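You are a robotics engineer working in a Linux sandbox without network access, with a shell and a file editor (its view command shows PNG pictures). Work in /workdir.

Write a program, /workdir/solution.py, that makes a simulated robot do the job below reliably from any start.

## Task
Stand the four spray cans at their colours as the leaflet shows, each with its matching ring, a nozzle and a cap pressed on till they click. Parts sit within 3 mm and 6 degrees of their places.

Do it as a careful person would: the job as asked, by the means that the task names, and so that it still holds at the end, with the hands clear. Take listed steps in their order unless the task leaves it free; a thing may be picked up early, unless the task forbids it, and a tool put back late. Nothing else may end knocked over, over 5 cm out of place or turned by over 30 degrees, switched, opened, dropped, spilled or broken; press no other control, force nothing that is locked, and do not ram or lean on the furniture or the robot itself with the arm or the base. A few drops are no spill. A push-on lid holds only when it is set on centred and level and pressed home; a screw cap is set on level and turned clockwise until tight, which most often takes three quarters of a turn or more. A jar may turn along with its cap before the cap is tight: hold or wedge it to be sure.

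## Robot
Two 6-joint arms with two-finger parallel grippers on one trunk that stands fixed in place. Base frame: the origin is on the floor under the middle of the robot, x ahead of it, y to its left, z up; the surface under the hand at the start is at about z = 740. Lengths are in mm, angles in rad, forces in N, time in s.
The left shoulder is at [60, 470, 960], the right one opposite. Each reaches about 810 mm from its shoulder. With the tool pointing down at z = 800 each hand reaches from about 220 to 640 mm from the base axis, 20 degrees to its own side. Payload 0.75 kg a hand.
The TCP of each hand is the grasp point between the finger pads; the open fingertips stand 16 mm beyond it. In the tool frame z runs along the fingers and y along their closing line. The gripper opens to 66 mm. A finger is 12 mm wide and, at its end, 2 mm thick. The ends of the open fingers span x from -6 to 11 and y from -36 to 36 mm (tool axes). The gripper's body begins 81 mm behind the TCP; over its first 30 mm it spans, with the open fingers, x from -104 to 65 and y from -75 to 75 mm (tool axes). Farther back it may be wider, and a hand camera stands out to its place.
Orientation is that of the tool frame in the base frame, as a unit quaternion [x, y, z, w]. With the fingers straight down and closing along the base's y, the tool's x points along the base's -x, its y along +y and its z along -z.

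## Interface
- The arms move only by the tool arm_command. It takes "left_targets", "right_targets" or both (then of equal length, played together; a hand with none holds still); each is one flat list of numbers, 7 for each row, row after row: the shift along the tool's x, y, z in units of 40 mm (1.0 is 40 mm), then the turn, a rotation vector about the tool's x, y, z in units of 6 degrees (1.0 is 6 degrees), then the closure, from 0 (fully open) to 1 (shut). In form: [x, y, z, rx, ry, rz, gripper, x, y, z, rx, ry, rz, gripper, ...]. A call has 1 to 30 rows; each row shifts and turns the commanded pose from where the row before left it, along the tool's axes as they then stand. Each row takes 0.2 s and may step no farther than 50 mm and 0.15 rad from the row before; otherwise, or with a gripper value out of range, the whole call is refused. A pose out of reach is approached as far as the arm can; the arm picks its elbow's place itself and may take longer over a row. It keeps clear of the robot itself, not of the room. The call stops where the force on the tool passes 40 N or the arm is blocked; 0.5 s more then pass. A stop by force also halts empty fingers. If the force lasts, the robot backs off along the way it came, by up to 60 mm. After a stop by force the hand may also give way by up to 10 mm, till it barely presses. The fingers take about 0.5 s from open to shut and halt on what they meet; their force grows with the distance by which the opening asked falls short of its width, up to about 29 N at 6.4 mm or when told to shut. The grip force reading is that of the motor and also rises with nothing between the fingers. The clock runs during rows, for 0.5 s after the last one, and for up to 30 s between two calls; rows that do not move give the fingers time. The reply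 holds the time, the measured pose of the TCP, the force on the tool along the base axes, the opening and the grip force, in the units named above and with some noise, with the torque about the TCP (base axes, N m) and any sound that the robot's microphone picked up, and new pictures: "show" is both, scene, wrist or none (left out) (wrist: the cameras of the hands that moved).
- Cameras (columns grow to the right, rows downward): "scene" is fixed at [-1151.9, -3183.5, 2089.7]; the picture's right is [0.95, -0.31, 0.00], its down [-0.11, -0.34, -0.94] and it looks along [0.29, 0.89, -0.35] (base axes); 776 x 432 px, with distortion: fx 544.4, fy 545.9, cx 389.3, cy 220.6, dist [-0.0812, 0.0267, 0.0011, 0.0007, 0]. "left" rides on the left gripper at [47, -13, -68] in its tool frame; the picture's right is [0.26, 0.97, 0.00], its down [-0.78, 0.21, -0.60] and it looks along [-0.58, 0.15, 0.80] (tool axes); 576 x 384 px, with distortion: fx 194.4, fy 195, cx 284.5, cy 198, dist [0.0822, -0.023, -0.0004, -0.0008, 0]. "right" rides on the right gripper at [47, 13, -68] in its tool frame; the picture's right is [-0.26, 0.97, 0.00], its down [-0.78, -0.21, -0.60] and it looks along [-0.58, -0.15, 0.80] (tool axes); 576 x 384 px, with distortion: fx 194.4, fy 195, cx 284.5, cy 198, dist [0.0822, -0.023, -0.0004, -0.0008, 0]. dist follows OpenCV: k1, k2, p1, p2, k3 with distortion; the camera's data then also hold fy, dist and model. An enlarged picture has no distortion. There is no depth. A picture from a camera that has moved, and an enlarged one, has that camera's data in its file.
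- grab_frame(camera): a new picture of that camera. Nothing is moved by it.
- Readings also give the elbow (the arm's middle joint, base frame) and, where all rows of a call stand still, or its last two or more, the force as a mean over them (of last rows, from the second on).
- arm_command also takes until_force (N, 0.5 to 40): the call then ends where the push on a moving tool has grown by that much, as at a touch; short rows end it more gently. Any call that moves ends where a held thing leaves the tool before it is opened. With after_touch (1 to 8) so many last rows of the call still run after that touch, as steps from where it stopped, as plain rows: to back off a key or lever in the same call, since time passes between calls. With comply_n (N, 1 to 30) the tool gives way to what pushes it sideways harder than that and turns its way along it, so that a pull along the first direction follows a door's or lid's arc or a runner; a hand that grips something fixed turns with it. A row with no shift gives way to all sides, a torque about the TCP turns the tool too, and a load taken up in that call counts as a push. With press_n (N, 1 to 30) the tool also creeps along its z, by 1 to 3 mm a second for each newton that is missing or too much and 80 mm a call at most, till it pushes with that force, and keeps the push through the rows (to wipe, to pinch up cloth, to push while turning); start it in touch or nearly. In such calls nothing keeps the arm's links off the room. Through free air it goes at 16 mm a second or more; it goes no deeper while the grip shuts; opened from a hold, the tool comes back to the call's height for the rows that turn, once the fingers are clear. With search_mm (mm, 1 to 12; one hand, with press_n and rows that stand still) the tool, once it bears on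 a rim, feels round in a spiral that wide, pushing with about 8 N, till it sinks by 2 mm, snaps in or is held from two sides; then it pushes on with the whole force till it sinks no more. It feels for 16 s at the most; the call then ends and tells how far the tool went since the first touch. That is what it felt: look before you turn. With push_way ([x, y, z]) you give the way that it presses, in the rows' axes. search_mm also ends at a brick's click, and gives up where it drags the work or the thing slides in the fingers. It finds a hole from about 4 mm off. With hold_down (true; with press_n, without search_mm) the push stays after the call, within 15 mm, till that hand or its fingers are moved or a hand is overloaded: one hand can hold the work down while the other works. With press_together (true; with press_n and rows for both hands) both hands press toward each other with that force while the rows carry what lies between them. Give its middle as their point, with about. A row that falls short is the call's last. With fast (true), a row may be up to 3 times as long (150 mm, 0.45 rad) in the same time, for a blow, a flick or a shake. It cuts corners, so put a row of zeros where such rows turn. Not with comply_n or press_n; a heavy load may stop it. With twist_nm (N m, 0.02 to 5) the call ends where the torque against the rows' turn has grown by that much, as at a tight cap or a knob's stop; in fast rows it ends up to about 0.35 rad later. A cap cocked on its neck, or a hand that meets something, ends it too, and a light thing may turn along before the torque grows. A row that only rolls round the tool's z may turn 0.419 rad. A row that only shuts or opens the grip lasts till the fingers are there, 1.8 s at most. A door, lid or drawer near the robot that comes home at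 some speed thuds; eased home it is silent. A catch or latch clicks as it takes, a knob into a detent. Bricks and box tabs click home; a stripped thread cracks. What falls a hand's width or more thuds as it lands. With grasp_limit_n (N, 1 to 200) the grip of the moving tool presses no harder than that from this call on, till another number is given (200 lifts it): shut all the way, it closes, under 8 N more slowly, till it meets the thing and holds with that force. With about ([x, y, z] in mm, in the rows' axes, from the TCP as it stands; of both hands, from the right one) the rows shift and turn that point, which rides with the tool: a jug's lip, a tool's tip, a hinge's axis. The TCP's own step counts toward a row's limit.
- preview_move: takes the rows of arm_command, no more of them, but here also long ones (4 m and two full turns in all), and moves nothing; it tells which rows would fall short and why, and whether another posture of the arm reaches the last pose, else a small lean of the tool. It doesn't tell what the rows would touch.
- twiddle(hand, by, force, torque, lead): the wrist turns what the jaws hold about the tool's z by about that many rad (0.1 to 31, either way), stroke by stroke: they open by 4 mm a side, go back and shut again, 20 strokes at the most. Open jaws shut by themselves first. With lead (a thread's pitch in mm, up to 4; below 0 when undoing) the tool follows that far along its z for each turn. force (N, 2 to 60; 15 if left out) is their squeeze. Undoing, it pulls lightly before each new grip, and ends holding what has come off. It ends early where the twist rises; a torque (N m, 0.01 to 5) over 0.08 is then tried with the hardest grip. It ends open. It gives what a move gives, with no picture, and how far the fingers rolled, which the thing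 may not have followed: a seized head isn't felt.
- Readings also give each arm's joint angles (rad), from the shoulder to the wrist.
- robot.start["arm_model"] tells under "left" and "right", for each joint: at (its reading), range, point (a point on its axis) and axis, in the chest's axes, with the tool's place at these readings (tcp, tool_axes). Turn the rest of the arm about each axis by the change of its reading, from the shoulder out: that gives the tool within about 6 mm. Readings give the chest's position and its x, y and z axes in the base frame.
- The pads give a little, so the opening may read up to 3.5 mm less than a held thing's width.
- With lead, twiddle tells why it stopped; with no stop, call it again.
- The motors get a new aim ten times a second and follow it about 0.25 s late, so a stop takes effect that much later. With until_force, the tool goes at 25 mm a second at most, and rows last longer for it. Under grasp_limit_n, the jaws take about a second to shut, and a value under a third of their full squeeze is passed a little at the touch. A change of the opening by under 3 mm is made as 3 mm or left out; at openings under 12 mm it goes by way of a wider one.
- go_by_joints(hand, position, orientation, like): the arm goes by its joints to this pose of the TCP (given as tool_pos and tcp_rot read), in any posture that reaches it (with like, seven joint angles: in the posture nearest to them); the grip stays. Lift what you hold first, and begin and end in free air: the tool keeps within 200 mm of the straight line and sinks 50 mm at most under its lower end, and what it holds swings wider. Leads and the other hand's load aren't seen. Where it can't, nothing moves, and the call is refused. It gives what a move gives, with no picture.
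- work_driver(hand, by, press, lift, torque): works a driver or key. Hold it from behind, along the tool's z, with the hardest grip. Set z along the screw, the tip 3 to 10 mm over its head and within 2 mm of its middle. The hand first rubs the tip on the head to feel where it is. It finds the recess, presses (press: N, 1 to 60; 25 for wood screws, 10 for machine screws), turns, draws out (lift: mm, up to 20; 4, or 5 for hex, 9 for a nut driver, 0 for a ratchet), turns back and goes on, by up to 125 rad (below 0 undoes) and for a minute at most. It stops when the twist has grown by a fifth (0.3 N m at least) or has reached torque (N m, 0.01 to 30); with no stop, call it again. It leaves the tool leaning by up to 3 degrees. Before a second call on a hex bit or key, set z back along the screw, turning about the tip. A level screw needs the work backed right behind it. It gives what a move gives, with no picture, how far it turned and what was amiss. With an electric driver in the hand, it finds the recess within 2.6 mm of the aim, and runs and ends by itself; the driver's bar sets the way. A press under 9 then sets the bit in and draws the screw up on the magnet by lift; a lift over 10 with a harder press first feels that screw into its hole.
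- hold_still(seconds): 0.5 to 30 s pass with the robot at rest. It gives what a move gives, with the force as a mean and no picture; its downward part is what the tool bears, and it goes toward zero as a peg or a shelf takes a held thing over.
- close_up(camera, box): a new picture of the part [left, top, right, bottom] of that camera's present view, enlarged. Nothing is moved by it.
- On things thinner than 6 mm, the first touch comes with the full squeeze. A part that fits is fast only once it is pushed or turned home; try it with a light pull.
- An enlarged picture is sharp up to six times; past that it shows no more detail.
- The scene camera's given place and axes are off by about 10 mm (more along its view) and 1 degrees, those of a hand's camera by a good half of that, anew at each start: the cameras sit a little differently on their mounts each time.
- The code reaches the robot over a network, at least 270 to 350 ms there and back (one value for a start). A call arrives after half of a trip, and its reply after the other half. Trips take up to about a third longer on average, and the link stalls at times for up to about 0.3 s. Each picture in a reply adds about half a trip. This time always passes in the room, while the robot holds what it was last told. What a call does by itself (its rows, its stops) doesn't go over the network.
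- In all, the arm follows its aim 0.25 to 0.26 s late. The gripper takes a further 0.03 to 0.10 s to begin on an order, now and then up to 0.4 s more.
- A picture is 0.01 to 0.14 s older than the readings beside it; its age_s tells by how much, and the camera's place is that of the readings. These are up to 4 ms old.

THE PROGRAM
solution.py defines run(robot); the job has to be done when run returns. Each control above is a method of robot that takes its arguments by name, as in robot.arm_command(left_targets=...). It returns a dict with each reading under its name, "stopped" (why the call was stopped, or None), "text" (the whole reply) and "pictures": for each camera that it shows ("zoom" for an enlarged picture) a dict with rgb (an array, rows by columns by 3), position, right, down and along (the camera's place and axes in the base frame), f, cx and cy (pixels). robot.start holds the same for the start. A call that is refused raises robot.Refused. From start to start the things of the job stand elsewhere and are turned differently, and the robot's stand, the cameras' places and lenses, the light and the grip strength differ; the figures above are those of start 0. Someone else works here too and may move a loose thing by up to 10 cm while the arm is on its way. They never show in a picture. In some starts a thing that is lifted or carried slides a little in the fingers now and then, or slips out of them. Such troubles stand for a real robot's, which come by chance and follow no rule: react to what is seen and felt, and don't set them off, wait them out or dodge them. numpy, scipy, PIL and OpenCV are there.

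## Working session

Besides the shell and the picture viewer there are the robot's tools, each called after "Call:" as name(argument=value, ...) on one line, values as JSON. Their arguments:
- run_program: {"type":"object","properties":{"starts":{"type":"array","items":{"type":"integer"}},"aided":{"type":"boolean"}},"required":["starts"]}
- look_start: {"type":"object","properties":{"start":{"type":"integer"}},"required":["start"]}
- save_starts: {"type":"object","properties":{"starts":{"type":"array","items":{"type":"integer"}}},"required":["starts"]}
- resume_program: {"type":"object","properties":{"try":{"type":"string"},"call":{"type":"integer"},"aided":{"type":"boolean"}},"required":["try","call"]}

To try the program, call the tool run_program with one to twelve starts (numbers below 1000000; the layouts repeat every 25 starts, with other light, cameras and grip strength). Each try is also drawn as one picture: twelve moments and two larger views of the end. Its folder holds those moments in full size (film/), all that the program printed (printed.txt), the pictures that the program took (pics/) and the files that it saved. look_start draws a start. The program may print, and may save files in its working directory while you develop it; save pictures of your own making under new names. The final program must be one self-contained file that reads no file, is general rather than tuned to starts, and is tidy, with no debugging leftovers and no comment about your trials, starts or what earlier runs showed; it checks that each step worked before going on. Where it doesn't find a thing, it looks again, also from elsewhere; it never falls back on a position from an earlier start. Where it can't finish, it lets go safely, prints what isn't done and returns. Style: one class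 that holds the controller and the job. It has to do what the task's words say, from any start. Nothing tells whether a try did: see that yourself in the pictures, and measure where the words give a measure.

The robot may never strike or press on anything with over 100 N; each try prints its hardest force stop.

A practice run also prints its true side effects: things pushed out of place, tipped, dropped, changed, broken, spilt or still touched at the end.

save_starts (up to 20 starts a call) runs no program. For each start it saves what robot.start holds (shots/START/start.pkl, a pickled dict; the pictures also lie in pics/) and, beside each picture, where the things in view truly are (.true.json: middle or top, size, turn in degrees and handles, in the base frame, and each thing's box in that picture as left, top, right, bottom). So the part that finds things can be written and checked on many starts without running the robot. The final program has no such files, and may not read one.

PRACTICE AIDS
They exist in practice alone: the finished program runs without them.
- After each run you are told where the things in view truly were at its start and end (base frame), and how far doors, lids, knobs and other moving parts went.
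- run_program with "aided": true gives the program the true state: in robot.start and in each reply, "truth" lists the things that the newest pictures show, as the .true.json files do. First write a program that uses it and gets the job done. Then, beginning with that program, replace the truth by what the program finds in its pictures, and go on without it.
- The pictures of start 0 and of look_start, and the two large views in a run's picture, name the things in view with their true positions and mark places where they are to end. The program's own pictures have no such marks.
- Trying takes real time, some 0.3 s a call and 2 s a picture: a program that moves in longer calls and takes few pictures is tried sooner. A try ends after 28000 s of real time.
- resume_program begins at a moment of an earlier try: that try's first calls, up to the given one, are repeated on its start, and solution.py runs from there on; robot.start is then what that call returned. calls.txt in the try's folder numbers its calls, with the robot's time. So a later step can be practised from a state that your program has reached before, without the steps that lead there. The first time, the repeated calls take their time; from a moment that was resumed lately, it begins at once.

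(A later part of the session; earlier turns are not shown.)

Call:
run_program(starts=[20,0,5,8,13,17], aided=true)

```text
start 20: the program ran to its end; ended at 1900 s after 987 calls; force stops 0; side effects: none; picture: runs/039_start20/film.png
truly, at the start (base frame, mm): can stand middle [493.0, -6.0, 764.0], turned -90.0 degrees; red spray can middle [334.0, 244.0, 813.0], turned 112.0 degrees; yellow spray can middle [439.0, 481.0, 766.0], turned -2.0 degrees; green spray can middle [524.0, 239.0, 813.0], turned -90.0 degrees; blue spray can middle [332.0, 477.0, 766.0], turned 0.0 degrees; red colour ring middle [387.0, -46.0, 754.0], turned -90.0 degrees; white nozzle middle [311.0, 86.0, 755.0], turned -90.0 degrees; black safety cap middle [374.0, -257.0, 763.0], turned 67.0 degrees; yellow colour ring middle [370.0, 149.0, 754.0], turned 139.0 degrees; white nozzle middle [311.0, 26.0, 755.0], turned -90.0 degrees; black safety cap middle [435.0, -360.0, 763.0], turned 53.0 degrees; green colour ring middle [380.0, -165.0, 754.0], turned 136.0 degrees; white nozzle middle [310.0, -34.0, 755.0], turned -90.0 degrees; black safety cap middle [513.0, -214.0, 763.0], turned -66.0 degrees; blue colour ring middle [388.0, 37.0, 754.0], turned -90.0 degrees; white nozzle middle [310.0, -94.0, 755.0], turned -90.0 degrees
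truly, at the end (base frame, mm): can stand middle [493.0, -6.0, 764.0], turned -90.0 degrees; red spray can middle [504.0, 114.0, 823.0], turned 102.0 degrees; yellow spray can middle [503.0, 33.0, 823.0], turned -27.0 degrees; green spray can middle [503.0, -47.0, 823.0], turned -120.0 degrees; blue spray can middle [503.0, -126.0, 823.0], turned -118.0 degrees; red colour ring middle [504.0, 114.0, 870.0], turned -70.0 degrees; black safety cap middle [503.0, -47.0, 890.0], turned 147.0 degrees; yellow colour ring middle [503.0, 33.0, 870.0], turned -161.0 degrees; black safety cap middle [503.0, -126.0, 890.0], turned 112.0 degrees; green colour ring middle [503.0, -47.0, 870.0], turned 176.0 degrees; black safety cap middle [503.0, 33.0, 890.0], turned -116.0 degrees; blue colour ring middle [503.0, -126.0, 870.0], turned -111.0 degrees; black safety cap middle [504.0, 114.0, 890.0], turned -179.0 degrees
All four cans are complete.
stacks {'red': 4, 'yellow': 4, 'green': 4, 'blue': 4} cpu 208

start 0: the program ran to its end; ended at 2694 s after 1401 calls; force stops 0; side effects: none; picture: runs/039_start0/film.png
truly, at the start (base frame, mm): can stand middle [550.0, -52.0, 764.0], turned -89.0 degrees; red spray can middle [425.0, 151.0, 813.0], turned 81.0 degrees; yellow spray can middle [531.0, 386.0, 805.0], turned 2.0 degrees; green spray can middle [559.0, 176.0, 813.0], turned 90.0 degrees; blue spray can middle [445.0, 259.0, 813.0], turned -10.0 degrees; red colour ring middle [445.0, -95.0, 754.0], turned -89.0 degrees; white nozzle middle [393.0, 15.0, 755.0], turned -21.0 degrees; black safety cap middle [503.0, -277.0, 763.0], turned 88.0 degrees; yellow colour ring middle [443.0, 71.0, 754.0], turned -89.0 degrees; white nozzle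 middle [367.0, -25.0, 755.0], turned -89.0 degrees; black safety cap middle [503.0, -465.0, 755.0], turned 21.0 degrees; green colour ring middle [434.0, -181.0, 754.0], turned 12.0 degrees; white nozzle middle [368.0, -85.0, 755.0], turned -89.0 degrees; black safety cap middle [636.0, -305.0, 763.0], turned -48.0 degrees; blue colour ring middle [461.0, -10.0, 754.0], turned 95.0 degrees; white nozzle middle [369.0, -145.0, 755.0], turned -89.0 degrees
truly, at the end (base frame, mm): can stand middle [549.0, -53.0, 764.0], turned -89.0 degrees; red spray can middle [557.0, 67.0, 823.0], turned 42.0 degrees; yellow spray can middle [559.0, -12.0, 823.0], turned -2.0 degrees; green spray can middle [559.0, -93.0, 823.0], turned 50.0 degrees; blue spray can middle [560.0, -172.0, 823.0], turned -49.0 degrees; red colour ring middle [557.0, 67.0, 870.0], turned -68.0 degrees; black safety cap middle [559.0, -12.0, 890.0], turned 43.0 degrees; yellow colour ring middle [559.0, -12.0, 870.0], turned -74.0 degrees; black safety cap middle [560.0, -172.0, 890.0], turned 122.0 degrees; green colour ring middle [559.0, -93.0, 870.0], turned -30.0 degrees; black safety cap middle [557.0, 67.0, 890.0], turned 22.0 degrees; blue colour ring middle [560.0, -172.0, 870.0], turned 86.0 degrees; white nozzle middle [561.0, -172.0, 891.0], turned -89.0 degrees; black safety cap middle [559.0, -93.0, 890.0], turned 148.0 degrees
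All four cans are complete.
stacks {'red': 4, 'yellow': 4, 'green': 4, 'blue': 4} cpu 490

start 5: the program did not end by itself; ended at 6681 s after 3704 calls; force stops 0; side effects: none; picture: runs/039_start5/film.png
truly, at the start (base frame, mm): can stand middle [541.0, -49.0, 764.0], turned -92.0 degrees; red spray can middle [512.0, 182.0, 813.0], turned 154.0 degrees; yellow spray can middle [561.0, 325.0, 813.0], turned 55.0 degrees; green spray can middle [593.0, 157.0, 813.0], turned 96.0 degrees; blue spray can middle [433.0, 238.0, 813.0], turned 164.0 degrees; red colour ring middle [434.0, -86.0, 754.0], turned -92.0 degrees; white nozzle middle [362.0, 47.0, 755.0], turned -92.0 degrees; black safety cap middle [395.0, -240.0, 763.0], turned -102.0 degrees; yellow colour ring middle [425.0, 126.0, 754.0], turned 75.0 degrees; white nozzle middle [376.0, -8.0, 755.0], turned 46.0 degrees; black safety cap middle [481.0, -401.0, 763.0], turned -106.0 degrees; green colour ring middle [432.0, -169.0, 754.0], turned -92.0 degrees; white nozzle middle [358.0, -73.0, 755.0], turned -92.0 degrees; black safety cap middle [575.0, -264.0, 763.0], turned -32.0 degrees; blue colour ring middle [437.0, -3.0, 754.0], turned -92.0 degrees; white nozzle middle [356.0, -133.0, 755.0], turned -92.0 degrees
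truly, at the end (base frame, mm): can stand middle [540.0, -48.0, 764.0], turned -92.0 degrees; red spray can middle [553.0, 73.0, 823.0], turned 72.0 degrees; yellow spray can middle [552.0, -8.0, 823.0], turned 104.0 degrees; green spray can middle [548.0, -88.0, 823.0], turned 106.0 degrees; blue spray can middle [546.0, -168.0, 823.0], turned 141.0 degrees; red colour ring middle [553.0, 73.0, 870.0], turned -73.0 degrees; black safety cap middle [548.0, -88.0, 890.0], turned -33.0 degrees; yellow colour ring middle [552.0, -8.0, 870.0], turned 174.0 degrees; black safety cap middle [481.0, -401.0, 763.0], turned -106.0 degrees; green colour ring middle [548.0, -88.0, 870.0], turned -154.0 degrees; white nozzle middle [358.0, -72.0, 755.0], turned -92.0 degrees; black safety cap middle [553.0, 73.0, 890.0], turned -31.0 degrees; blue colour ring middle [546.0, -168.0, 870.0], turned -115.0 degrees; black safety cap middle [546.0, -168.0, 890.0], turned 23.0 degrees
Not done: ring at yellow, nozzle at yellow, cap at yellow

start 8: the program did not end by itself; ended at 4692 s after 2579 calls; force stops 0; side effects: none; picture: runs/039_start8/film.png
truly, at the start (base frame, mm): can stand middle [540.0, -50.0, 764.0], turned -90.0 degrees; red spray can middle [470.0, 195.0, 813.0], turned -90.0 degrees; yellow spray can middle [569.0, 430.0, 766.0], turned -175.0 degrees; green spray can middle [603.0, 199.0, 813.0], turned 98.0 degrees; blue spray can middle [461.0, 447.0, 766.0], turned -2.0 degrees; red colour ring middle [435.0, -91.0, 754.0], turned -90.0 degrees; white nozzle middle [377.0, 15.0, 755.0], turned 164.0 degrees; black safety cap middle [487.0, -287.0, 763.0], turned 30.0 degrees; yellow colour ring middle [392.0, 147.0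, 754.0], turned -40.0 degrees; white nozzle middle [358.0, -20.0, 755.0], turned -90.0 degrees; black safety cap middle [476.0, -354.0, 763.0], turned 44.0 degrees; green colour ring middle [431.0, -196.0, 754.0], turned -135.0 degrees; white nozzle middle [358.0, -80.0, 755.0], turned -90.0 degrees; black safety cap middle [624.0, -290.0, 763.0], turned -95.0 degrees; blue colour ring middle [435.0, -8.0, 754.0], turned -90.0 degrees; white nozzle middle [358.0, -140.0, 755.0], turned -90.0 degrees
truly, at the end (base frame, mm): can stand middle [539.0, -50.0, 764.0], turned -90.0 degrees; red spray can middle [549.0, 70.0, 823.0], turned -128.0 degrees; yellow spray can middle [549.0, -11.0, 823.0], turned 26.0 degrees; green spray can middle [549.0, -91.0, 823.0], turned 58.0 degrees; blue spray can middle [550.0, -171.0, 823.0], turned -133.0 degrees; yellow colour ring middle [549.0, -11.0, 870.0], turned -124.0 degrees; black safety cap middle [550.0, -171.0, 890.0], turned 55.0 degrees; green colour ring middle [549.0, -91.0, 870.0], turned -177.0 degrees; black safety cap middle [549.0, -91.0, 890.0], turned -55.0 degrees; blue colour ring middle [550.0, -171.0, 870.0], turned -106.0 degrees; black safety cap middle [556.0, -394.0, 763.0], turned 164.0 degrees

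start 13: the program ran to its end; ended at 6199 s after 3483 calls; force stops 3, the hardest at 58 N; side effects: none; picture: runs/039_start13/film.png
truly, at the start (base frame, mm): can stand middle [497.0, -96.0, 764.0], turned -90.0 degrees; red spray can middle [381.0, 142.0, 813.0], turned 87.0 degrees; yellow spray can middle [411.0, 340.0, 805.0], turned -156.0 degrees; green spray can middle [553.0, 220.0, 813.0], turned 153.0 degrees; blue spray can middle [418.0, 239.0, 813.0], turned -90.0 degrees; red colour ring middle [392.0, -137.0, 754.0], turned -90.0 degrees; white nozzle middle [315.0, -6.0, 755.0], turned -90.0 degrees; black safety cap middle [361.0, -356.0, 763.0], turned -149.0 degrees; yellow colour ring middle [392.0, 29.0, 754.0], turned -90.0 degrees; white nozzle middle [331.0, -66.0, 755.0], turned 55.0 degrees; black safety cap middle [465.0, -435.0, 763.0], turned 94.0 degrees; green colour ring middle [392.0, -220.0, 754.0], turned -90.0 degrees; white nozzle middle [315.0, -126.0, 755.0], turned -90.0 degrees; black safety cap middle [506.0, -305.0, 763.0], turned -41.0 degrees; blue colour ring middle [392.0, -54.0, 754.0], turned -90.0 degrees; white nozzle middle [315.0, -186.0, 755.0], turned -90.0 degrees
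truly, at the end (base frame, mm): can stand middle [497.0, -96.0, 764.0], turned -90.0 degrees; red spray can middle [507.0, 24.0, 823.0], turned 57.0 degrees; yellow spray can middle [355.0, -347.0, 813.0], turned -147.0 degrees; green spray can middle [507.0, -137.0, 823.0], turned 95.0 degrees; blue spray can middle [507.0, -215.0, 823.0], turned -151.0 degrees; red colour ring middle [507.0, 24.0, 870.0], turned -11.0 degrees; black safety cap middle [355.0, -347.0, 880.0], turned -149.0 degrees; yellow colour ring middle [355.0, -347.0, 860.0], turned -42.0 degrees; black safety cap middle [507.0, -215.0, 890.0], turned 126.0 degrees; green colour ring middle [507.0, -137.0, 870.0], turned -120.0 degrees; black safety cap middle [507.0, 24.0, 890.0], turned -71.0 degrees; blue colour ring middle [507.0, -215.0, 870.0], turned -121.0 degrees; black safety cap middle [507.0, -137.0, 890.0], turned -34.0 degrees
Not done: can at yellow, ring at yellow, nozzle at yellow, cap at yellow
stacks {'red': 4, 'yellow': 0, 'green': 4, 'blue': 4} cpu 2180

start 17: the program ran to its end; ended at 2175 s after 1129 calls; force stops 0; side effects: none; picture: runs/039_start17/film.png
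truly, at the start (base frame, mm): can stand middle [540.0, -50.0, 764.0], turned -90.0 degrees; red spray can middle [513.0, 186.0, 813.0], turned 69.0 degrees; yellow spray can middle [578.0, 387.0, 805.0], turned -73.0 degrees; green spray can middle [611.0, 222.0, 813.0], turned -35.0 degrees; blue spray can middle [389.0, 453.0, 766.0], turned -1.0 degrees; red colour ring middle [435.0, -91.0, 754.0], turned -90.0 degrees; white nozzle middle [358.0, 40.0, 755.0], turned -90.0 degrees; black safety cap middle [407.0, -274.0, 763.0], turned 90.0 degrees; yellow colour ring middle [442.0, 107.0, 754.0], turned 101.0 degrees; white nozzle middle [385.0, -24.0, 755.0], turned 47.0 degrees; black safety cap middle [484.0, -381.0, 763.0], turned 95.0 degrees; green colour ring middle [435.0, -174.0, 754.0], turned -90.0 degrees; white nozzle middle [358.0, -62.0, 755.0], turned -120.0 degrees; black safety cap middle [532.0, -274.0, 763.0], turned -17.0 degrees; blue colour ring middle [435.0, -8.0, 754.0], turned -90.0 degrees; white nozzle middle [379.0, -138.0, 755.0], turned -1.0 degrees
truly, at the end (base frame, mm): can stand middle [540.0, -50.0, 764.0], turned -90.0 degrees; red spray can middle [550.0, 70.0, 823.0], turned 38.0 degrees; yellow spray can middle [549.0, -11.0, 823.0], turned -173.0 degrees; green spray can middle [550.0, -91.0, 823.0], turned -96.0 degrees; blue spray can middle [550.0, -170.0, 823.0], turned -77.0 degrees; red colour ring middle [550.0, 70.0, 870.0], turned -77.0 degrees; black safety cap middle [550.0, 70.0, 890.0], turned 98.0 degrees; yellow colour ring middle [549.0, -11.0, 870.0], turned -178.0 degrees; black safety cap middle [550.0, -91.0, 890.0], turned 64.0 degrees; green colour ring middle [550.0, -91.0, 870.0],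 turned -128.0 degrees; white nozzle middle [550.0, -170.0, 890.0], turned -88.0 degrees; black safety cap middle [549.0, -11.0, 890.0], turned -88.0 degrees; blue colour ring middle [550.0, -170.0, 870.0], turned -119.0 degrees; black safety cap middle [550.0, -170.0, 890.0], turned -153.0 degrees
All four cans are complete.
stacks {'red': 4, 'yellow': 4, 'green': 4, 'blue': 4} cpu 366
```

```bash
cd /workdir && ls && ls runs | tail -12 && cat inj.sh && wc -l src/*.py && diff -rq src /tmp/src_final_b
```

```text
__pycache__
dev
ed.py
final.py
inj.sh
lay.py
mk.sh
mont.py
pics
runs
seg.sh
shots
solution.py
src
start0
sum.sh
038_start1
038_start12
038_start15
038_start18
038_start24
038_start9
039_start0
039_start13
039_start17
039_start20
039_start5
039_start8
for r in "$@"; do echo -n "== $r"; awk '/INJECT/{printf "\n%s | ",$0; inj=1; next} inj&&/ODD/{sub(/ *ODD /,""); printf "{%s} ",$0} inj&&/NO PLAN/{printf "NOPLAN "} inj&&/STOPPED/{printf "STOP "} inj&&/locate/{printf "loc%s ",$5} inj&&/missing/{printf "%s ",$4=="[]"?"ok":"MISSING"} inj&&/ pull /{printf "pull%s,%s ",$5,$6} inj&&/pick /{printf "%s ",$4; if($4=="home")inj=0} inj&&/delivered/{printf "%s ",$4; if($4=="True")inj=0}' $r/log.txt | cut -c1-360; done
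   31 src/a_head.py
   81 src/a_shapes.py
   28 src/b_geo.py
  143 src/b_pics.py
  307 src/c_arm.py
   68 src/d_fit.py
  223 src/e_find.py
  190 src/f_plan.py
  334 src/g_handle.py
  121 src/h_job.py
    8 src/stations.py
   12 src/z_run.py
 1546 total
Files src/e_find.py and /tmp/src_final_b/e_find.py differ
Files src/g_handle.py and /tmp/src_final_b/g_handle.py differ
Files src/h_job.py and /tmp/src_final_b/h_job.py differ
```

```bash
cd /workdir && diff -u /tmp/src_final_b/g_handle.py src/g_handle.py; diff -u /tmp/src_final_b/h_job.py src/h_job.py; diff -u /tmp/src_final_b/e_find.py src/e_find.py; cat dev/e8.py
```

```text
--- /tmp/src_final_b/g_handle.py	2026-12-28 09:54:50.703138904 +0000
+++ src/g_handle.py	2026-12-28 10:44:38.712739975 +0000
@@ -97,7 +97,7 @@
     # ------------------------------------------------------------------ handling
 
     def pick(self, move):
-        """Look at the part from above, take it and lift it. Tells "held", "turned", "gone" or "missed"."""
+        """Look at the part from above, take it and lift it. Tells "held", "home", "turned", "gone" or "missed"."""
         hand, thing, how = move.hand, move.thing, HANDLING[move.thing.kind]
         self.grip(hand, 1 - self.opening(thing.kind) / 66, rows=1)
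         position, planned = self.grasp_pose(thing, move.grasp, move.heading)
@@ -123,9 +123,32 @@
         if not self.holding(hand):
             self.release(hand)
             return "missed"
+        if self.found_home(hand):
+            return "home"
         self.line(hand, position + 25 * UP, axes)
         return "held"
 
+    def found_home(self, hand):
+        """Try a part that was taken on a can with a light pull; if the can comes along, leave it there as done."""
+        thing, (position, axes) = self.held[hand], self.pose(hand)
+        stack = next((s for s in map(self.stack, COLOURS) if s and thing_distance(s[0], middle(thing)) < 8), None)
+        if not stack:
+            return False
+        self.line(hand, position + 13 * UP, axes)
+        self.carry_along(hand, *self.pose(hand))
+        view, matches = self.look_closely(hand, self.frame_points(stack[0])), []
+        for gap in (0, self.pose(hand)[0][2] - position[2]):
+            foot = thing.base - (HANDLING[thing.kind].seat + gap) * UP
+            seen = [make_thing(t.kind, foot + HANDLING[t.kind].seat * UP) for t in stack]
+            matches.append(self.fit(seen, [view], freedoms(np.diag([3, 3, 2.5])), seen + [thing]))
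+        self.note("pull", thing.kind, np.array(matches), gap, view=view, things=seen)
+        if not self.holding(hand) or matches[0] < max(matches[1] + 0.08, 0.3):
+            return False
+        self.lower(hand, position, axes, 0.0)
+        self.release(hand)
+        thing.base, thing.axes, thing.done = stack[0].base + HANDLING[thing.kind].seat * UP, np.eye(3), stack[0].done
+        return True
+
     def placing_pose(self, hand, goal):
         """The tool's pose that has the held part at the goal."""
         offset, held_axes = self.held[hand].grip
@@ -170,8 +193,8 @@
         self.line(hand, position + HANDLING[thing.kind].rise * UP, axes)
 
     def set_down(self, hand):
-        """Go back to where the part was taken, lower whatever is still between the fingers, and let go."""
-        if self.width(hand) > 5:
+        """Lower the part where it was taken, or whatever else is between the fingers on the spot, and let go."""
+        if self.holding(hand):
             position, axes = self.held[hand].taken
             self.travel(hand, position + 25 * UP, axes)
         position, axes = self.pose(hand)
@@ -298,6 +321,8 @@
             self.rep(hand, position, axes, "hover")
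             enough = how.click if stack else -0.5
             down = self.holding(hand) and self.lower(hand, position, axes, enough) < enough + (3 if stack else 8)
+            if not self.holding(hand):
+                break
             if down and stack and self.clicks == clicks:
                 self.press(hand, axes, how.forces)
             if down and (self.clicks > clicks or thing.kind != "nozzle"):
--- /tmp/src_final_b/h_job.py	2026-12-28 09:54:50.703193344 +0000
+++ src/h_job.py	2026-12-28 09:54:50.719592863 +0000
@@ -67,7 +67,7 @@
             self.failed_grasps.append(self.grasp_pose(thing, move.grasp, move.heading))
             return self.locate(hand, thing)
         if outcome != "held":
-            return outcome == "turned"
+            return outcome != "gone"
         arrived = self.insert(hand, goal, stack) if colour else self.put(hand, goal)
         self.note("delivered", arrived)
         self.tell(thing.colour or thing.kind)
--- /tmp/src_final_b/e_find.py	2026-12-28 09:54:50.703081364 +0000
+++ src/e_find.py	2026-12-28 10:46:34.234304439 +0000
@@ -147,7 +147,7 @@
 
     def coloured(self, ring, views, colour):
         """How much of a ring's slope has the colour in the views; a bare can's shoulder has much the same edges."""
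-        points = ring.base + np.array([rot_z(angle) for angle in np.radians(HEADINGS)]) @ [22.0, 0.0, 10.0]
+        points = ring.base + ring.axes @ np.array([rot_z(angle) for angle in np.radians(HEADINGS)]) @ [22.0, 0.0, 10.0]
         seen = np.array([sample(view.rgb, self.project(view, points)) for view in views])
         return tints(seen, self.wood)[colour].mean()
 
@@ -162,6 +162,7 @@
         board, plate = slab_distance(self.slabs["board"], cells) < 32, slab_distance(self.slabs["plate"], cells) < 3
         x, y = np.moveaxis(MAP - self.slabs["board"].centre[:2], -1, 0)
         table = ~board & ((x < 0) | (np.abs(y) > LEAFLET_ROOM[1] / 2 + 30))
+        board, table = (zone & (MAP[..., 0] > ROBOT_FRONT + 28) for zone in (board, table))
         for place in (spots(mask * ~plate, board, patch, surround, count + 2)
                       + spots(mask, table, patch, surround, 3) + spots(mask * plate, board, patch, surround, 3)):
             showing = self.nearest_views(views, np.r_[place, MAP_HEIGHT])
@@ -172,10 +173,13 @@
                 yield self.recognise(kind, np.r_[place, self.level_at(place)], showing, spread, self.things)
         for stack in map(self.stack, [colour] if colour else COLOURS):
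             if 0 < len(stack) == list(HANDLING).index(kind):
-                thing = make_thing(kind, stack[0].base + (HANDLING[kind].seat + HANDLING[kind].click / 2) * UP)
+                aside, above = RADIUS[kind] / 2 + 2, HANDLING[kind].overlap / 3
+                thing = make_thing(kind, stack[0].base + (HANDLING[kind].seat + above) * UP)
                 showing = self.nearest_views(views, thing.base)
-                if not colour or self.coloured(thing, showing, colour) > 0.3:
-                    yield self.fit([thing], showing, freedoms(np.diag([2, 2, 3])), stack), thing
+                ways = freedoms(np.diag([aside, aside, above + 2]), np.diag([0.4, 0.4, 0])[:2])
+                match = self.fit([thing], showing, ways, stack, tries=20000)
+                if showing and (not colour or self.coloured(thing, showing, colour) > 0.3):
+                    yield match, thing
 
     def find_outlet(self, nozzle, views):
         """Turn a nozzle's axes to its outlet as the views show it.
class Drop(Dev):
    """faults: parts let go over their can or on the way, and a click that is not heard"""
    drop=None; carry=None; deaf=False
    def setup(s):
        s.rng=np.random.default_rng(int(abs(s.robot.start['left_tool_pos'][0])*10)+7)
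        s.count={k:0 for k in HANDLING}
        slots=[(k,i) for k in HANDLING for i in range(4)]; s.rng.shuffle(slots); slots=[(k,int(i)) for k,i in slots]
        s.faults={}
        for what,kinds in (('deaf',('ring','cap')),('over',('ring','cap')),('carry',('ring',)),('carry',('cap',)),('carry',('nozzle',))):
            slot=next(x for x in slots if x[0] in kinds and x not in s.faults); s.faults[slot]=what
        say('FAULTS',s.faults)
    def insert(s,hand,goal,stack):
        t=s.held[hand]; n=sum(x.kind==t.kind and bool(x.done) for x in s.things)
        what=s.faults.pop((t.kind,n),None)
        if what=='over': s.drop=[goal,s.rng.uniform(8,HANDLING[t.kind].overlap+19)]
        if what=='carry': s.carry=int(s.rng.integers(1,7))
        if what=='deaf': s.deaf=True; say('   INJECT',t.kind,'deaf')
        r=super().insert(hand,goal,stack); s.drop=s.carry=None; s.deaf=False
        return r
    def call(s,name,**k):
        hit=False
        if name=='arm_command' and s.carry:
            hand=next(iter(k)).split('_')[0]
            if s.holding(hand):
                s.carry-=1
                if not s.carry:
                    R=np.reshape(k[hand+'_targets'],(-1,7)); c=max(1-(s.width(hand)+9)/66,0)
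                    R=np.vstack([R[:3],[[0,0,0,0,0,0,1]]*3]); R[:3,6]=c; k[hand+'_targets']=R.ravel().tolist(); k['show']='wrist'; hit=True
        clicks=s.clicks; o=super().call(name,**k)
        if s.deaf: s.clicks=clicks
        if hit:
            say('   INJECT',s.held[hand].kind,'carry',s.pose(hand)[0],'width',s.width(hand)); s.tell(s.held[hand].kind); o=dict(o,stopped='injected')
        return o
    def line(s,hand,*a,**k):
        t=s.held[hand]
        if s.drop and t and s.holding(hand):
            P,A=s.pose(hand); b=P+A@t.grip[0]-s.drop[0].base
            if np.hypot(*b[:2])<12 and b[2]<s.drop[1]:
                s.drop=None; c=max(1-(s.width(hand)+9)/66,0)
                s.call('arm_command',**{hand+'_targets':[0,0,0,0,0,0,c]*3+[0,0,0,0,0,0,1]*4},show='wrist')
                say('   INJECT',t.kind,'over',b,'width',s.width(hand)); s.tell(t.kind)
                if not s.holding(hand): return s.halted(hand)
        return super().line(hand,*a,**k)
def experiment(j):
    j.__class__=Drop; j.setup()
    j.take_stock()
    j.assemble(); j.finish()
```

```bash
cd /workdir && python3 final.py && ./inj.sh runs/039_* && cat src/g_handle.py
```

```text
1526 lines; long: []
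== runs/039_start0
   INJECT ring carry [446.24  73.66 826.77] width 0.0 | False ok loc0.75 held True 
   INJECT ring over [-0.24 -1.4  34.63] width 0.0 | False ok loc0.72 pull[0.2,0.65] held True 
   INJECT nozzle carry [401.26   6.42 787.16] width 0.0 | False ok loc0.83 held True 
   INJECT cap deaf | False loc0.66 loc0.7 pull[0.55,0.55] held False ok loc0.66 pull[0.56,0.56] held False ok loc0.65 pull[0.55,0.55] held False ok loc0.66 pull[0.54,0.54] held False ok loc0.62 pull[0.51,0.39] home 
   INJECT cap carry [439.32   2.5  891.35] width 0.0 | False ok loc0.95 held True 
== runs/039_start13
   INJECT ring carry [392.8   27.81 797.84] width 0.0 | False ok loc0.92 held True 
   INJECT nozzle carry [411.26  21.67 825.16] width 0.0 | False ok loc0.8 held True 
   INJECT cap over [ 0.1  -0.34 15.01] width 35.8 | False STOP STOP STOP {black safety cap [355.0, -347.0, 880.0] tilt 0 found None} {yellow colour ring [355.0, -347.0, 860.0] tilt 0 found None} MISSING {black safety cap [355.0, -347.0, 880.0] tilt 0 found None} {yellow colour ring [355.0, -347.0, 860.0] tilt 0 found None} MISSING {black safety cap [355.0, -
   INJECT cap deaf | False loc0.65 loc0.82 turned loc0.84 pull[0.76,0.43] home 
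== runs/039_start17
   INJECT ring over [ 0.09  1.08 25.07] width 0.0 | False {black safety cap [540.0, -458.0, 759.0] tilt 14 found 11} ok loc0.69 pull[0.27,0.83] held True 
   INJECT ring carry [ 458.16 -171.23  919.86] width 0.0 | False {black safety cap [540.0, -458.0, 759.0] tilt 14 found 11} ok loc0.69 held True 
   INJECT nozzle carry [ 364.03 -151.3   800.23] width 0.0 | False {black safety cap [540.0, -458.0, 759.0] tilt 14 found 12} ok loc0.74 held True 
   INJECT cap carry [ 532.16 -275.53  831.54] width 0.0 | False {black safety cap [540.0, -458.0, 759.0] tilt 14 found 12} ok loc0.62 held True 
   INJECT cap deaf | False loc0.72 loc0.74 pull[0.71,0.59] home 
== runs/039_start20
   INJECT ring deaf | False loc0.7 loc0.7 pull[0.72,0.49] home 
   INJECT ring carry [408.35 115.88 836.58] width 0.0 | False ok loc0.88 held True 
   INJECT nozzle carry [363.38 -16.86 855.26] width 0.0 | False ok loc0.86 held True 
   INJECT cap carry [ 480.94 -187.    903.31] width 0.0 | False ok loc0.79 held True 
   INJECT cap over [-1.33 -0.63  9.14] width 35.3 | True 
== runs/039_start5
   INJECT ring deaf | False loc0.61 loc0.67 pull[0.76,0.76] held False ok loc0.84 pull[0.69,0.69] held False ok loc0.81 pull[0.72,0.72] held False ok loc0.84 pull[0.63,0.63] held False ok loc0.86 pull[0.71,0.71] held False ok loc0.78 pull[0.71,0.71] held False ok loc0.8 pull[0.61,0.61] held False ok loc0.81 held True 
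   INJECT ring carry [ 452.04 -113.42  802.41] width 0.0 | False ok loc0.94 held True 
   INJECT cap over [ 0.63  0.27 20.4 ] width 0.0 | False ok loc0.8 pull[0.3,0.74] held True 
== runs/039_start8
   INJECT ring deaf | False loc0.53 loc0.59 pull[0.54,0.54] held False ok loc0.81 pull[0.66,0.66] held False ok loc0.79 pull[0.68,0.68] held False ok loc0.79 pull[0.71,0.71] held False ok loc0.78 pull[0.62,0.62] held False ok loc0.79 pull[0.64,0.64] held False ok loc0.81 pull[0.71,0.71] held False ok loc0.79 held True 
   INJECT ring over [-1.96  0.47 33.72] width 0.0 | False ok loc0.87 pull[0.22,0.86] held True 
   INJECT ring carry [546.71  -9.86 919.21] width 0.0 | False ok loc0.81 pull[0.73,0.73] held False ok loc0.82 pull[0.63,0.63] held False ok loc0.74 pull[0.62,0.63] held False ok loc0.75 pull[0.74,0.74] held False ok loc0.77 pull[0.69,0.69] held False ok loc0.81 pull[0.68,0.68] held False ok loc0.8 pull[0.73,0.73] held False ok loc0.69 held 
   INJECT nozzle carry [411.5  165.49 805.42] width 0.0 | False ok loc0.78 held True 
   INJECT cap carry [421.04  88.85 905.14] width 0.0 | False ok loc0.59 held True 

    # ------------------------------------------------------------------ measuring from close by

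    def others(self, *things):
        return [t for t in self.things if all(t is not thing for thing in things)]

    @staticmethod
    def frame_points(thing):
        """Points that a close picture of the thing has to hold: all of it, or the top of a standing can."""
        points = hull_points(thing.kind)
        if thing.kind == "can" and thing.axes[2, 2] > 0.8:
            points = points[points[:, 2] > 90]
        points = thing.base + points @ thing.axes.T
        return np.vstack([points + 7 * step for step in np.vstack([np.eye(3), -np.eye(3)])])

    def read_outlet(self, nozzle, views, redness, width):
        """Turn the nozzle's axes so that x goes through its outlet; False unless that shows so red and so wide."""
        turned = nozzle.axes @ np.array([rot_z(angle) for angle in np.radians(range(360))])
        points, red, count = nozzle.base + turned @ OUTLET, 0.0, 0
        for view in views:
            seen = crimson(sample(view.rgb, self.project(view, points)), self.wood)
            shown = ((unit(view.origin - points) * turned[:, :, 0]).sum(1) > 0.1) & ~self.behind_fingers(view, points)
            red, count = red + shown * seen, count + shown
        red = red / (count + 0.5)
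        contrast = np.minimum(red - 0.4 * red.max(), 0.4 * red.max()) * (count > 0)
        covered = sum(np.roll(contrast, step) for step in range(-OUTLET_HALF_WIDTH, OUTLET_HALF_WIDTH + 1))
        self.note("outlet", red.max(), covered.argmax(), (contrast > 0).sum())
        if red.max() < redness or (contrast > 0).sum() < width:
            return False
        nozzle.axes = turned[covered.argmax()]
        return True

    def gauge_outlet(self, nozzle, view):
        """Turn the nozzle's axes till its outlet best covers the red in a close picture; False if much is hidden."""
        if not self.read_outlet(nozzle, [view], 0.12, 27):
            return False
        points = nozzle.base + (OUTLET + np.mgrid[0:1, -1:2, -1:2].reshape(3, -1).T) @ nozzle.axes.T
        outlet = np.median(sample(view.rgb, self.project(view, points)), axis=0)
        evidence = np.clip(2.5 * crimson(view.rgb, self.wood) / max(crimson(outlet, self.wood), 0.1) - 1, -1, 1)
        evidence *= view.rgb[..., 0] > 0.45 * outlet[0]

        def covered(axes):
            corners = 16 * self.project(view, nozzle.base + OUTLET_RIMS @ axes.T)
            mask = np.zeros(evidence.shape, np.uint8)
            return evidence[cv2.fillConvexPoly(mask, cv2.convexHull(corners.astype(np.int32)), 1, shift=4) > 0].sum()

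        angles = np.radians(sorted(np.arange(-8, 8.1, 0.5), key=abs))
        nozzle.axes = max((nozzle.axes @ rot_z(angle) for angle in angles), key=covered)
        return True

    def locate(self, hand, thing):
        """Measure a thing at rest in a close picture; False if it is not where it was."""
        view = self.look_closely(hand, self.frame_points(thing))
        others = self.others(thing)
        turns = [] if abs(thing.axes[2, 2]) > 0.9999 else 0.12 * thing.axes.T[:2]
        options = self.endwise_fits(thing, [view], freedoms(np.diag([8, 8, 5]), turns), 0.04, others)
        if thing.kind in SMALL_PARTS and max(match for match, _ in options) < 0.6:
            options.append(self.recognise(thing.kind, middle(thing) - UP * HEIGHT[thing.kind] / 2, [view], 10, others))
        match, seen = max(options, key=lambda option: option[0])
        self.note("locate", thing.kind, match, seen.base - thing.base, seen.axes[:, 2], view=view, things=[seen])
        if match < 0.35:
            return False
        thing.base, thing.axes = seen.base, seen.axes
        if thing.kind == "nozzle" and not self.read_outlet(thing, [view], 0.1, 15):
            x, y, _ = (view.origin - thing.base) @ thing.axes
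            if x > 0.3 * abs(y):
                thing.axes = thing.axes @ rot_z(np.arctan2(-y, -x))
        return True

    def carry_along(self, hand, position, axes):
        """Put the held part where the tool's pose has it."""
        thing = self.held[hand]
        thing.base, thing.axes = position + axes @ thing.grip[0], axes @ thing.grip[1]

    def measure_held(self, hand, view, with_outlet):
        """Measure how the part sits between the fingers, near where it was or else slid farther."""
        thing = self.held[hand]
        self.carry_along(hand, view.tcp, view.tool)
        x, y, z = view.tool.T
        roll, pivot = np.cross(y, thing.axes[:, 2]), view.tcp + view.tool @ thing.pad
        options, length = [], HEIGHT[thing.kind]
        for slide, tilt, handicap in ((2, 0.03, 0), (4, 0.04, 0), (14, 0.35, 0.05), (length / 4, 0.6, 0.07)):
            sway = max(tilt / 6, 0.02 if thing.kind == "can" else 0.09)
            ways = freedoms([slide * x, 3 * y, slide * z], [tilt * y, sway * roll])
            for grain in sorted({0.3, 1.0, GRAIN[thing.kind]}):
                seen = make_thing(thing.kind, thing.base, thing.axes)
                match = self.fit([seen], [view], ways, (), int(2500 + 30000 * tilt), pivot, grain)
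                options.append((match - handicap, seen))
        match, seen = max(options, key=lambda option: option[0])
        self.note("held", thing.kind, max(o[0] for o in options[:len(options) // 2]), max(o[0] for o in options[len(options) // 2:]), (seen.base - thing.base) @ view.tool, seen.axes[:, 2], view=view, things=[seen])
        if match < CONVINCING[thing.kind] + 0.08 or with_outlet and not self.gauge_outlet(seen, view):
            return False
        thing.grip = (seen.base - view.tcp) @ view.tool, view.tool.T @ seen.axes
        self.carry_along(hand, view.tcp, view.tool)
        return True

    # ------------------------------------------------------------------ handling

    def pick(self, move):
        """Look at the part from above, take it and lift it. Tells "held", "home", "turned", "gone" or "missed"."""
        hand, thing, how = move.hand, move.thing, HANDLING[move.thing.kind]
        self.grip(hand, 1 - self.opening(thing.kind) / 66, rows=1)
        position, planned = self.grasp_pose(thing, move.grasp, move.heading)
        if not (self.go(hand, position + how.rise * UP, planned) and self.locate(hand, thing)):
            return "gone"
        position, axes = self.grasp_pose(thing, move.grasp, move.heading)
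        if np.linalg.norm(turn_between(planned, axes)) > 0.3:
            return "turned"
        if np.linalg.norm((position - self.pose(hand)[0])[:2]) > 3:
            self.line(hand, position + 0.8 * how.rise * UP, axes)
        if not (self.line(hand, position + (3 - how.slack) * UP, axes)
                and self.settle(hand, position, axes, 1.5, how.slack)):
            self.line(hand, position + how.rise * UP, axes)
            return "missed"
        self.note("at part", self.pose(hand)[0] - position)
        self.grip(hand, 1.0, rows=5)
        position, axes = self.pose(hand)
        offset = (thing.base - position) @ axes
        offset[1] -= (middle(thing) - position) @ axes[:, 1]
        thing.grip, thing.pad, thing.taken = (offset, axes.T @ thing.axes), move.grasp.pad, (position, axes)
        self.held[hand] = thing
        self.note("gripped", self.width(hand))
        if not self.holding(hand):
            self.release(hand)
            return "missed"
        if self.found_home(hand):
            return "home"
        self.line(hand, position + 25 * UP, axes)
        return "held"

    def found_home(self, hand):
        """Try a part that was taken on a can with a light pull; if the can comes along, leave it there as done."""
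        thing, (position, axes) = self.held[hand], self.pose(hand)
        stack = next((s for s in map(self.stack, COLOURS) if s and thing_distance(s[0], middle(thing)) < 8), None)
        if not stack:
            return False
        self.line(hand, position + 13 * UP, axes)
        self.carry_along(hand, *self.pose(hand))
        view, matches = self.look_closely(hand, self.frame_points(stack[0])), []
        for gap in (0, self.pose(hand)[0][2] - position[2]):
            foot = thing.base - (HANDLING[thing.kind].seat + gap) * UP
            seen = [make_thing(t.kind, foot + HANDLING[t.kind].seat * UP) for t in stack]
            matches.append(self.fit(seen, [view], freedoms(np.diag([3, 3, 2.5])), seen + [thing]))
        self.note("pull", thing.kind, np.array(matches), gap, view=view, things=seen)
        if not self.holding(hand) or matches[0] < max(matches[1] + 0.08, 0.3):
            return False
        self.lower(hand, position, axes, 0.0)
        self.release(hand)
        thing.base, thing.axes, thing.done = stack[0].base + HANDLING[thing.kind].seat * UP, np.eye(3), stack[0].done
        return True

    def placing_pose(self, hand, goal):
        """The tool's pose that has the held part at the goal."""
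        offset, held_axes = self.held[hand].grip
        axes = goal.axes @ held_axes.T
        return goal.base - axes @ offset, axes

    def can_place(self, hand, goal, slack):
        return np.isfinite(self.pose_cost(hand, goal, *self.placing_pose(hand, goal), [self.held[hand]], slack))

    def lower(self, hand, position, axes, enough):
        """Lower the hand step by step till it is that little above a pose, or bears; tells how far above it is."""
        above, stalls = self.pose(hand)[0][2] - position[2], 0
        while above > enough and stalls < 2:
            moved_on = self.line(hand, position + max(above - 7, -3.0) * UP, axes)
            before, above = above, self.pose(hand)[0][2] - position[2]
            stalls = 2 if not moved_on else stalls + 1 if before - above < 0.7 else 0
            self.rep(hand, position, axes, "  lower")
        return above

    def press(self, hand, axes, forces):
        """Push straight down, harder step by step, till there is a click or the hand sinks too far.

        The arm is a spring: it is aimed at where the same force as a weight would take it."""
        clicks, anchor = self.clicks, self.pose(hand)[0]
        aim = anchor.copy()
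        for force in forces:
            aim[2] = self.pose(hand)[0][2] - 1
            q = self.inverse(hand, aim, axes, self.joints(hand))
            moved_on = self.send(hand, [self.motor_pose(hand, q, force)] * 3)
            self.rep(hand, anchor, axes, "  press %d" % force)
            if self.clicks > clicks or not moved_on or anchor[2] - self.pose(hand)[0][2] > 9:
                break
            aim += np.clip(0.7 * (anchor - self.pose(hand)[0]), -3, 3)

    def release(self, hand):
        """Stop pushing, open the fingers and draw them up and away."""
        self.carry_along(hand, *self.pose(hand))
        thing, self.held[hand] = self.held[hand], None
        self.send(hand, [self.motor_pose(hand, self.joints(hand))] * 2)
        self.grip(hand, 1 - self.opening(thing.kind) / 66, rows=4)
        position, axes = self.pose(hand)
        self.line(hand, position + HANDLING[thing.kind].rise * UP, axes)

    def set_down(self, hand):
        """Lower the part where it was taken, or whatever else is between the fingers on the spot, and let go."""
        if self.holding(hand):
            position, axes = self.held[hand].taken
            self.travel(hand, position + 25 * UP, axes)
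        position, axes = self.pose(hand)
        if self.width(hand) > 5:
            self.lower(hand, np.r_[position[:2], self.table + 18], axes, 0.0)
        self.release(hand)

    def stack(self, colour):
        """The can of a colour and the parts that are on it."""
        return [t for kind in HANDLING for t in self.things if t.kind == kind and t.done == colour]

    def outlet_hidden(self, hand):
        """Whether the hand holds a nozzle with its outlet turned away from the hand's camera."""
        thing = self.held[hand]
        return thing.kind == "nozzle" and (self.mount[hand][0] - thing.grip[0]) @ thing.grip[1][:, 0] < 0

    def show_outlet(self, hand):
        """Hold the nozzle up to the other hand's camera and read there where its outlet points.

        False unless all of the outlet shows. If none of it does, it is taken to be behind a finger."""
        nozzle, other, s = self.held[hand], HANDS[hand == "left"], SIDE[hand]
        place = np.r_[max(SHOWING_PLACE[0], self.near_limit()), SHOWING_PLACE[1:]]
        shown, axes = make_thing("nozzle", place, rot_z(-s * np.pi / 2)), tool_axes(75 * s, 20)
        if not (self.hover(hand, shown, 0) and self.take_aim(hand, shown, [])):
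            return False
        self.parked.discard(other)
        self.grip(other, 0.0, rows=1)
        self.go(other, place + SHOWING_DISTANCE * unit(axes @ self.mount[other][0]), axes)
        self.carry_along(hand, *self.pose(hand))
        seen = make_thing("nozzle", nozzle.base, nozzle.axes)
        view = self.look_closely(other, self.frame_points(seen))
        match = self.fit([seen], [view], freedoms(np.diag([7, 7, 7])), tries=6000)
        self.note("shown", match, seen.base - nozzle.base, view=view, things=[seen])
        read = match > 0.3 and self.gauge_outlet(seen, view)
        if match > 0.3 and not read and not self.read_outlet(seen, [view], 0.12, 8):
            seen.axes = seen.axes @ rot_z(np.pi / 2)
        nozzle.grip = nozzle.grip[0], self.pose(hand)[1].T @ seen.axes
        self.take_turn(hand)
        return read

    def take_aim(self, hand, goal, stack):
        """Measure the held part and the can under it from the same place; False if either is not seen."""
        thing = self.held[hand]
        self.carry_along(hand, *self.pose(hand))
        view = self.look(hand) if thing.kind == "can" else self.look_closely(hand, self.frame_points(thing))
        if not self.measure_held(hand, view, stack and thing.kind == "nozzle" and not self.outlet_hidden(hand)):
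            return False
        if stack:
            view = self.look_closely(hand, np.vstack([self.frame_points(t) for t in stack]))
            seen = [make_thing(t.kind, t.base, t.axes) for t in stack]
            match = self.fit(seen, [view], freedoms(np.diag([6, 6, 4])), seen + [thing])
            shift = seen[0].base - stack[0].base
            self.note("target", match, shift, view=view, things=seen + [thing])
            if match < 0.3:
                return False
            for t in stack + [goal]:
                t.base = t.base + shift
        return True

    def hover(self, hand, goal, height, may_turn=True):
        """Bring the held part so high over the goal, turned if the hand needs that; False if it does not get there."""
        for spin in sorted(HEADINGS - 180, key=abs) if may_turn else [0]:
            turned = make_thing(goal.kind, goal.base, goal.axes @ rot_z(np.radians(spin)))
            if self.can_place(hand, turned, 6.0):
                goal.axes = turned.axes
                break
        else:
            return False
        position, axes = self.placing_pose(hand, goal)
        for _ in range(3):
            if not self.holding(hand):
                break
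            here, facing = self.pose(hand)
            if np.linalg.norm((position - here)[:2]) < 20 and np.linalg.norm(turn_between(facing, axes)) < 0.4:
                return self.line(hand, position + height * UP, axes)
            self.travel(hand, position + (height + 7) * UP, axes)
        return False

    def approach(self, hand, goal):
        """Carry the held part low over the board to just before the stand, where the hand has room for that."""
        to_robot = -np.sign(self.to_tags[0]) * self.to_tags
        for distance in PORCHES:
            place = np.r_[(goal.base + distance * to_robot)[:2], self.table + BOARD_THICKNESS + 22]
            porch = make_thing(goal.kind, place, goal.axes)
            if np.linalg.norm((self.pose(hand)[0] - goal.base)[:2]) < distance + 30:
                break
            if self.can_place(hand, porch, 0.0):
                self.travel(hand, *self.placing_pose(hand, porch), descend=False)
                break

    def put(self, hand, goal):
        """Set the held part down at a free place; False, with the hand still shut, if that fails."""
        thing = self.held[hand]
        if not self.hover(hand, goal, 14):
            return False
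        self.take_aim(hand, goal, [])
        position, axes = self.placing_pose(hand, goal)
        self.settle(hand, position + 6 * UP, axes, 3.0, 3.0)
        if self.lower(hand, position, axes, -0.5) > 5 or not self.holding(hand):
            return False
        self.release(hand)
        thing.base, thing.axes = goal.base, goal.axes
        return True

    def insert(self, hand, goal, stack):
        """Put the held can into its socket, or press the held part on a can; True once it is home.

        A part that goes over the can but does not click is left there; otherwise the hand stays shut."""
        thing, clicks = self.held[hand], self.clicks
        how = HANDLING[thing.kind]
        if self.outlet_hidden(hand) and not self.show_outlet(hand):
            return False
        self.approach(hand, goal)
        if not (self.holding(hand) and (stack or self.take_aim(hand, goal, []))):
            return False
        for farther, aside in AIM_OFFSETS:
            over = self.hover(hand, goal, how.overlap + 13, may_turn=thing.kind != "nozzle")
            if not (over and self.take_aim(hand, goal, stack)):
                return False
            position, axes = self.placing_pose(hand, goal)
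            away = unit(axes @ (thing.pad - self.mount[hand][0]) * [1, 1, 0])
            position += farther * away + aside * np.cross(UP, away)
            self.settle(hand, position + (how.overlap + 5) * UP, axes, how.aim, 3.0)
            self.rep(hand, position, axes, "hover")
            enough = how.click if stack else -0.5
            down = self.holding(hand) and self.lower(hand, position, axes, enough) < enough + (3 if stack else 8)
            if not self.holding(hand):
                break
            if down and stack and self.clicks == clicks:
                self.press(hand, axes, how.forces)
            if down and (self.clicks > clicks or thing.kind != "nozzle"):
                self.release(hand)
                if stack and self.clicks == clicks:
                    return False
                thing.base, thing.axes = goal.base, goal.axes
                return True
        return False
```

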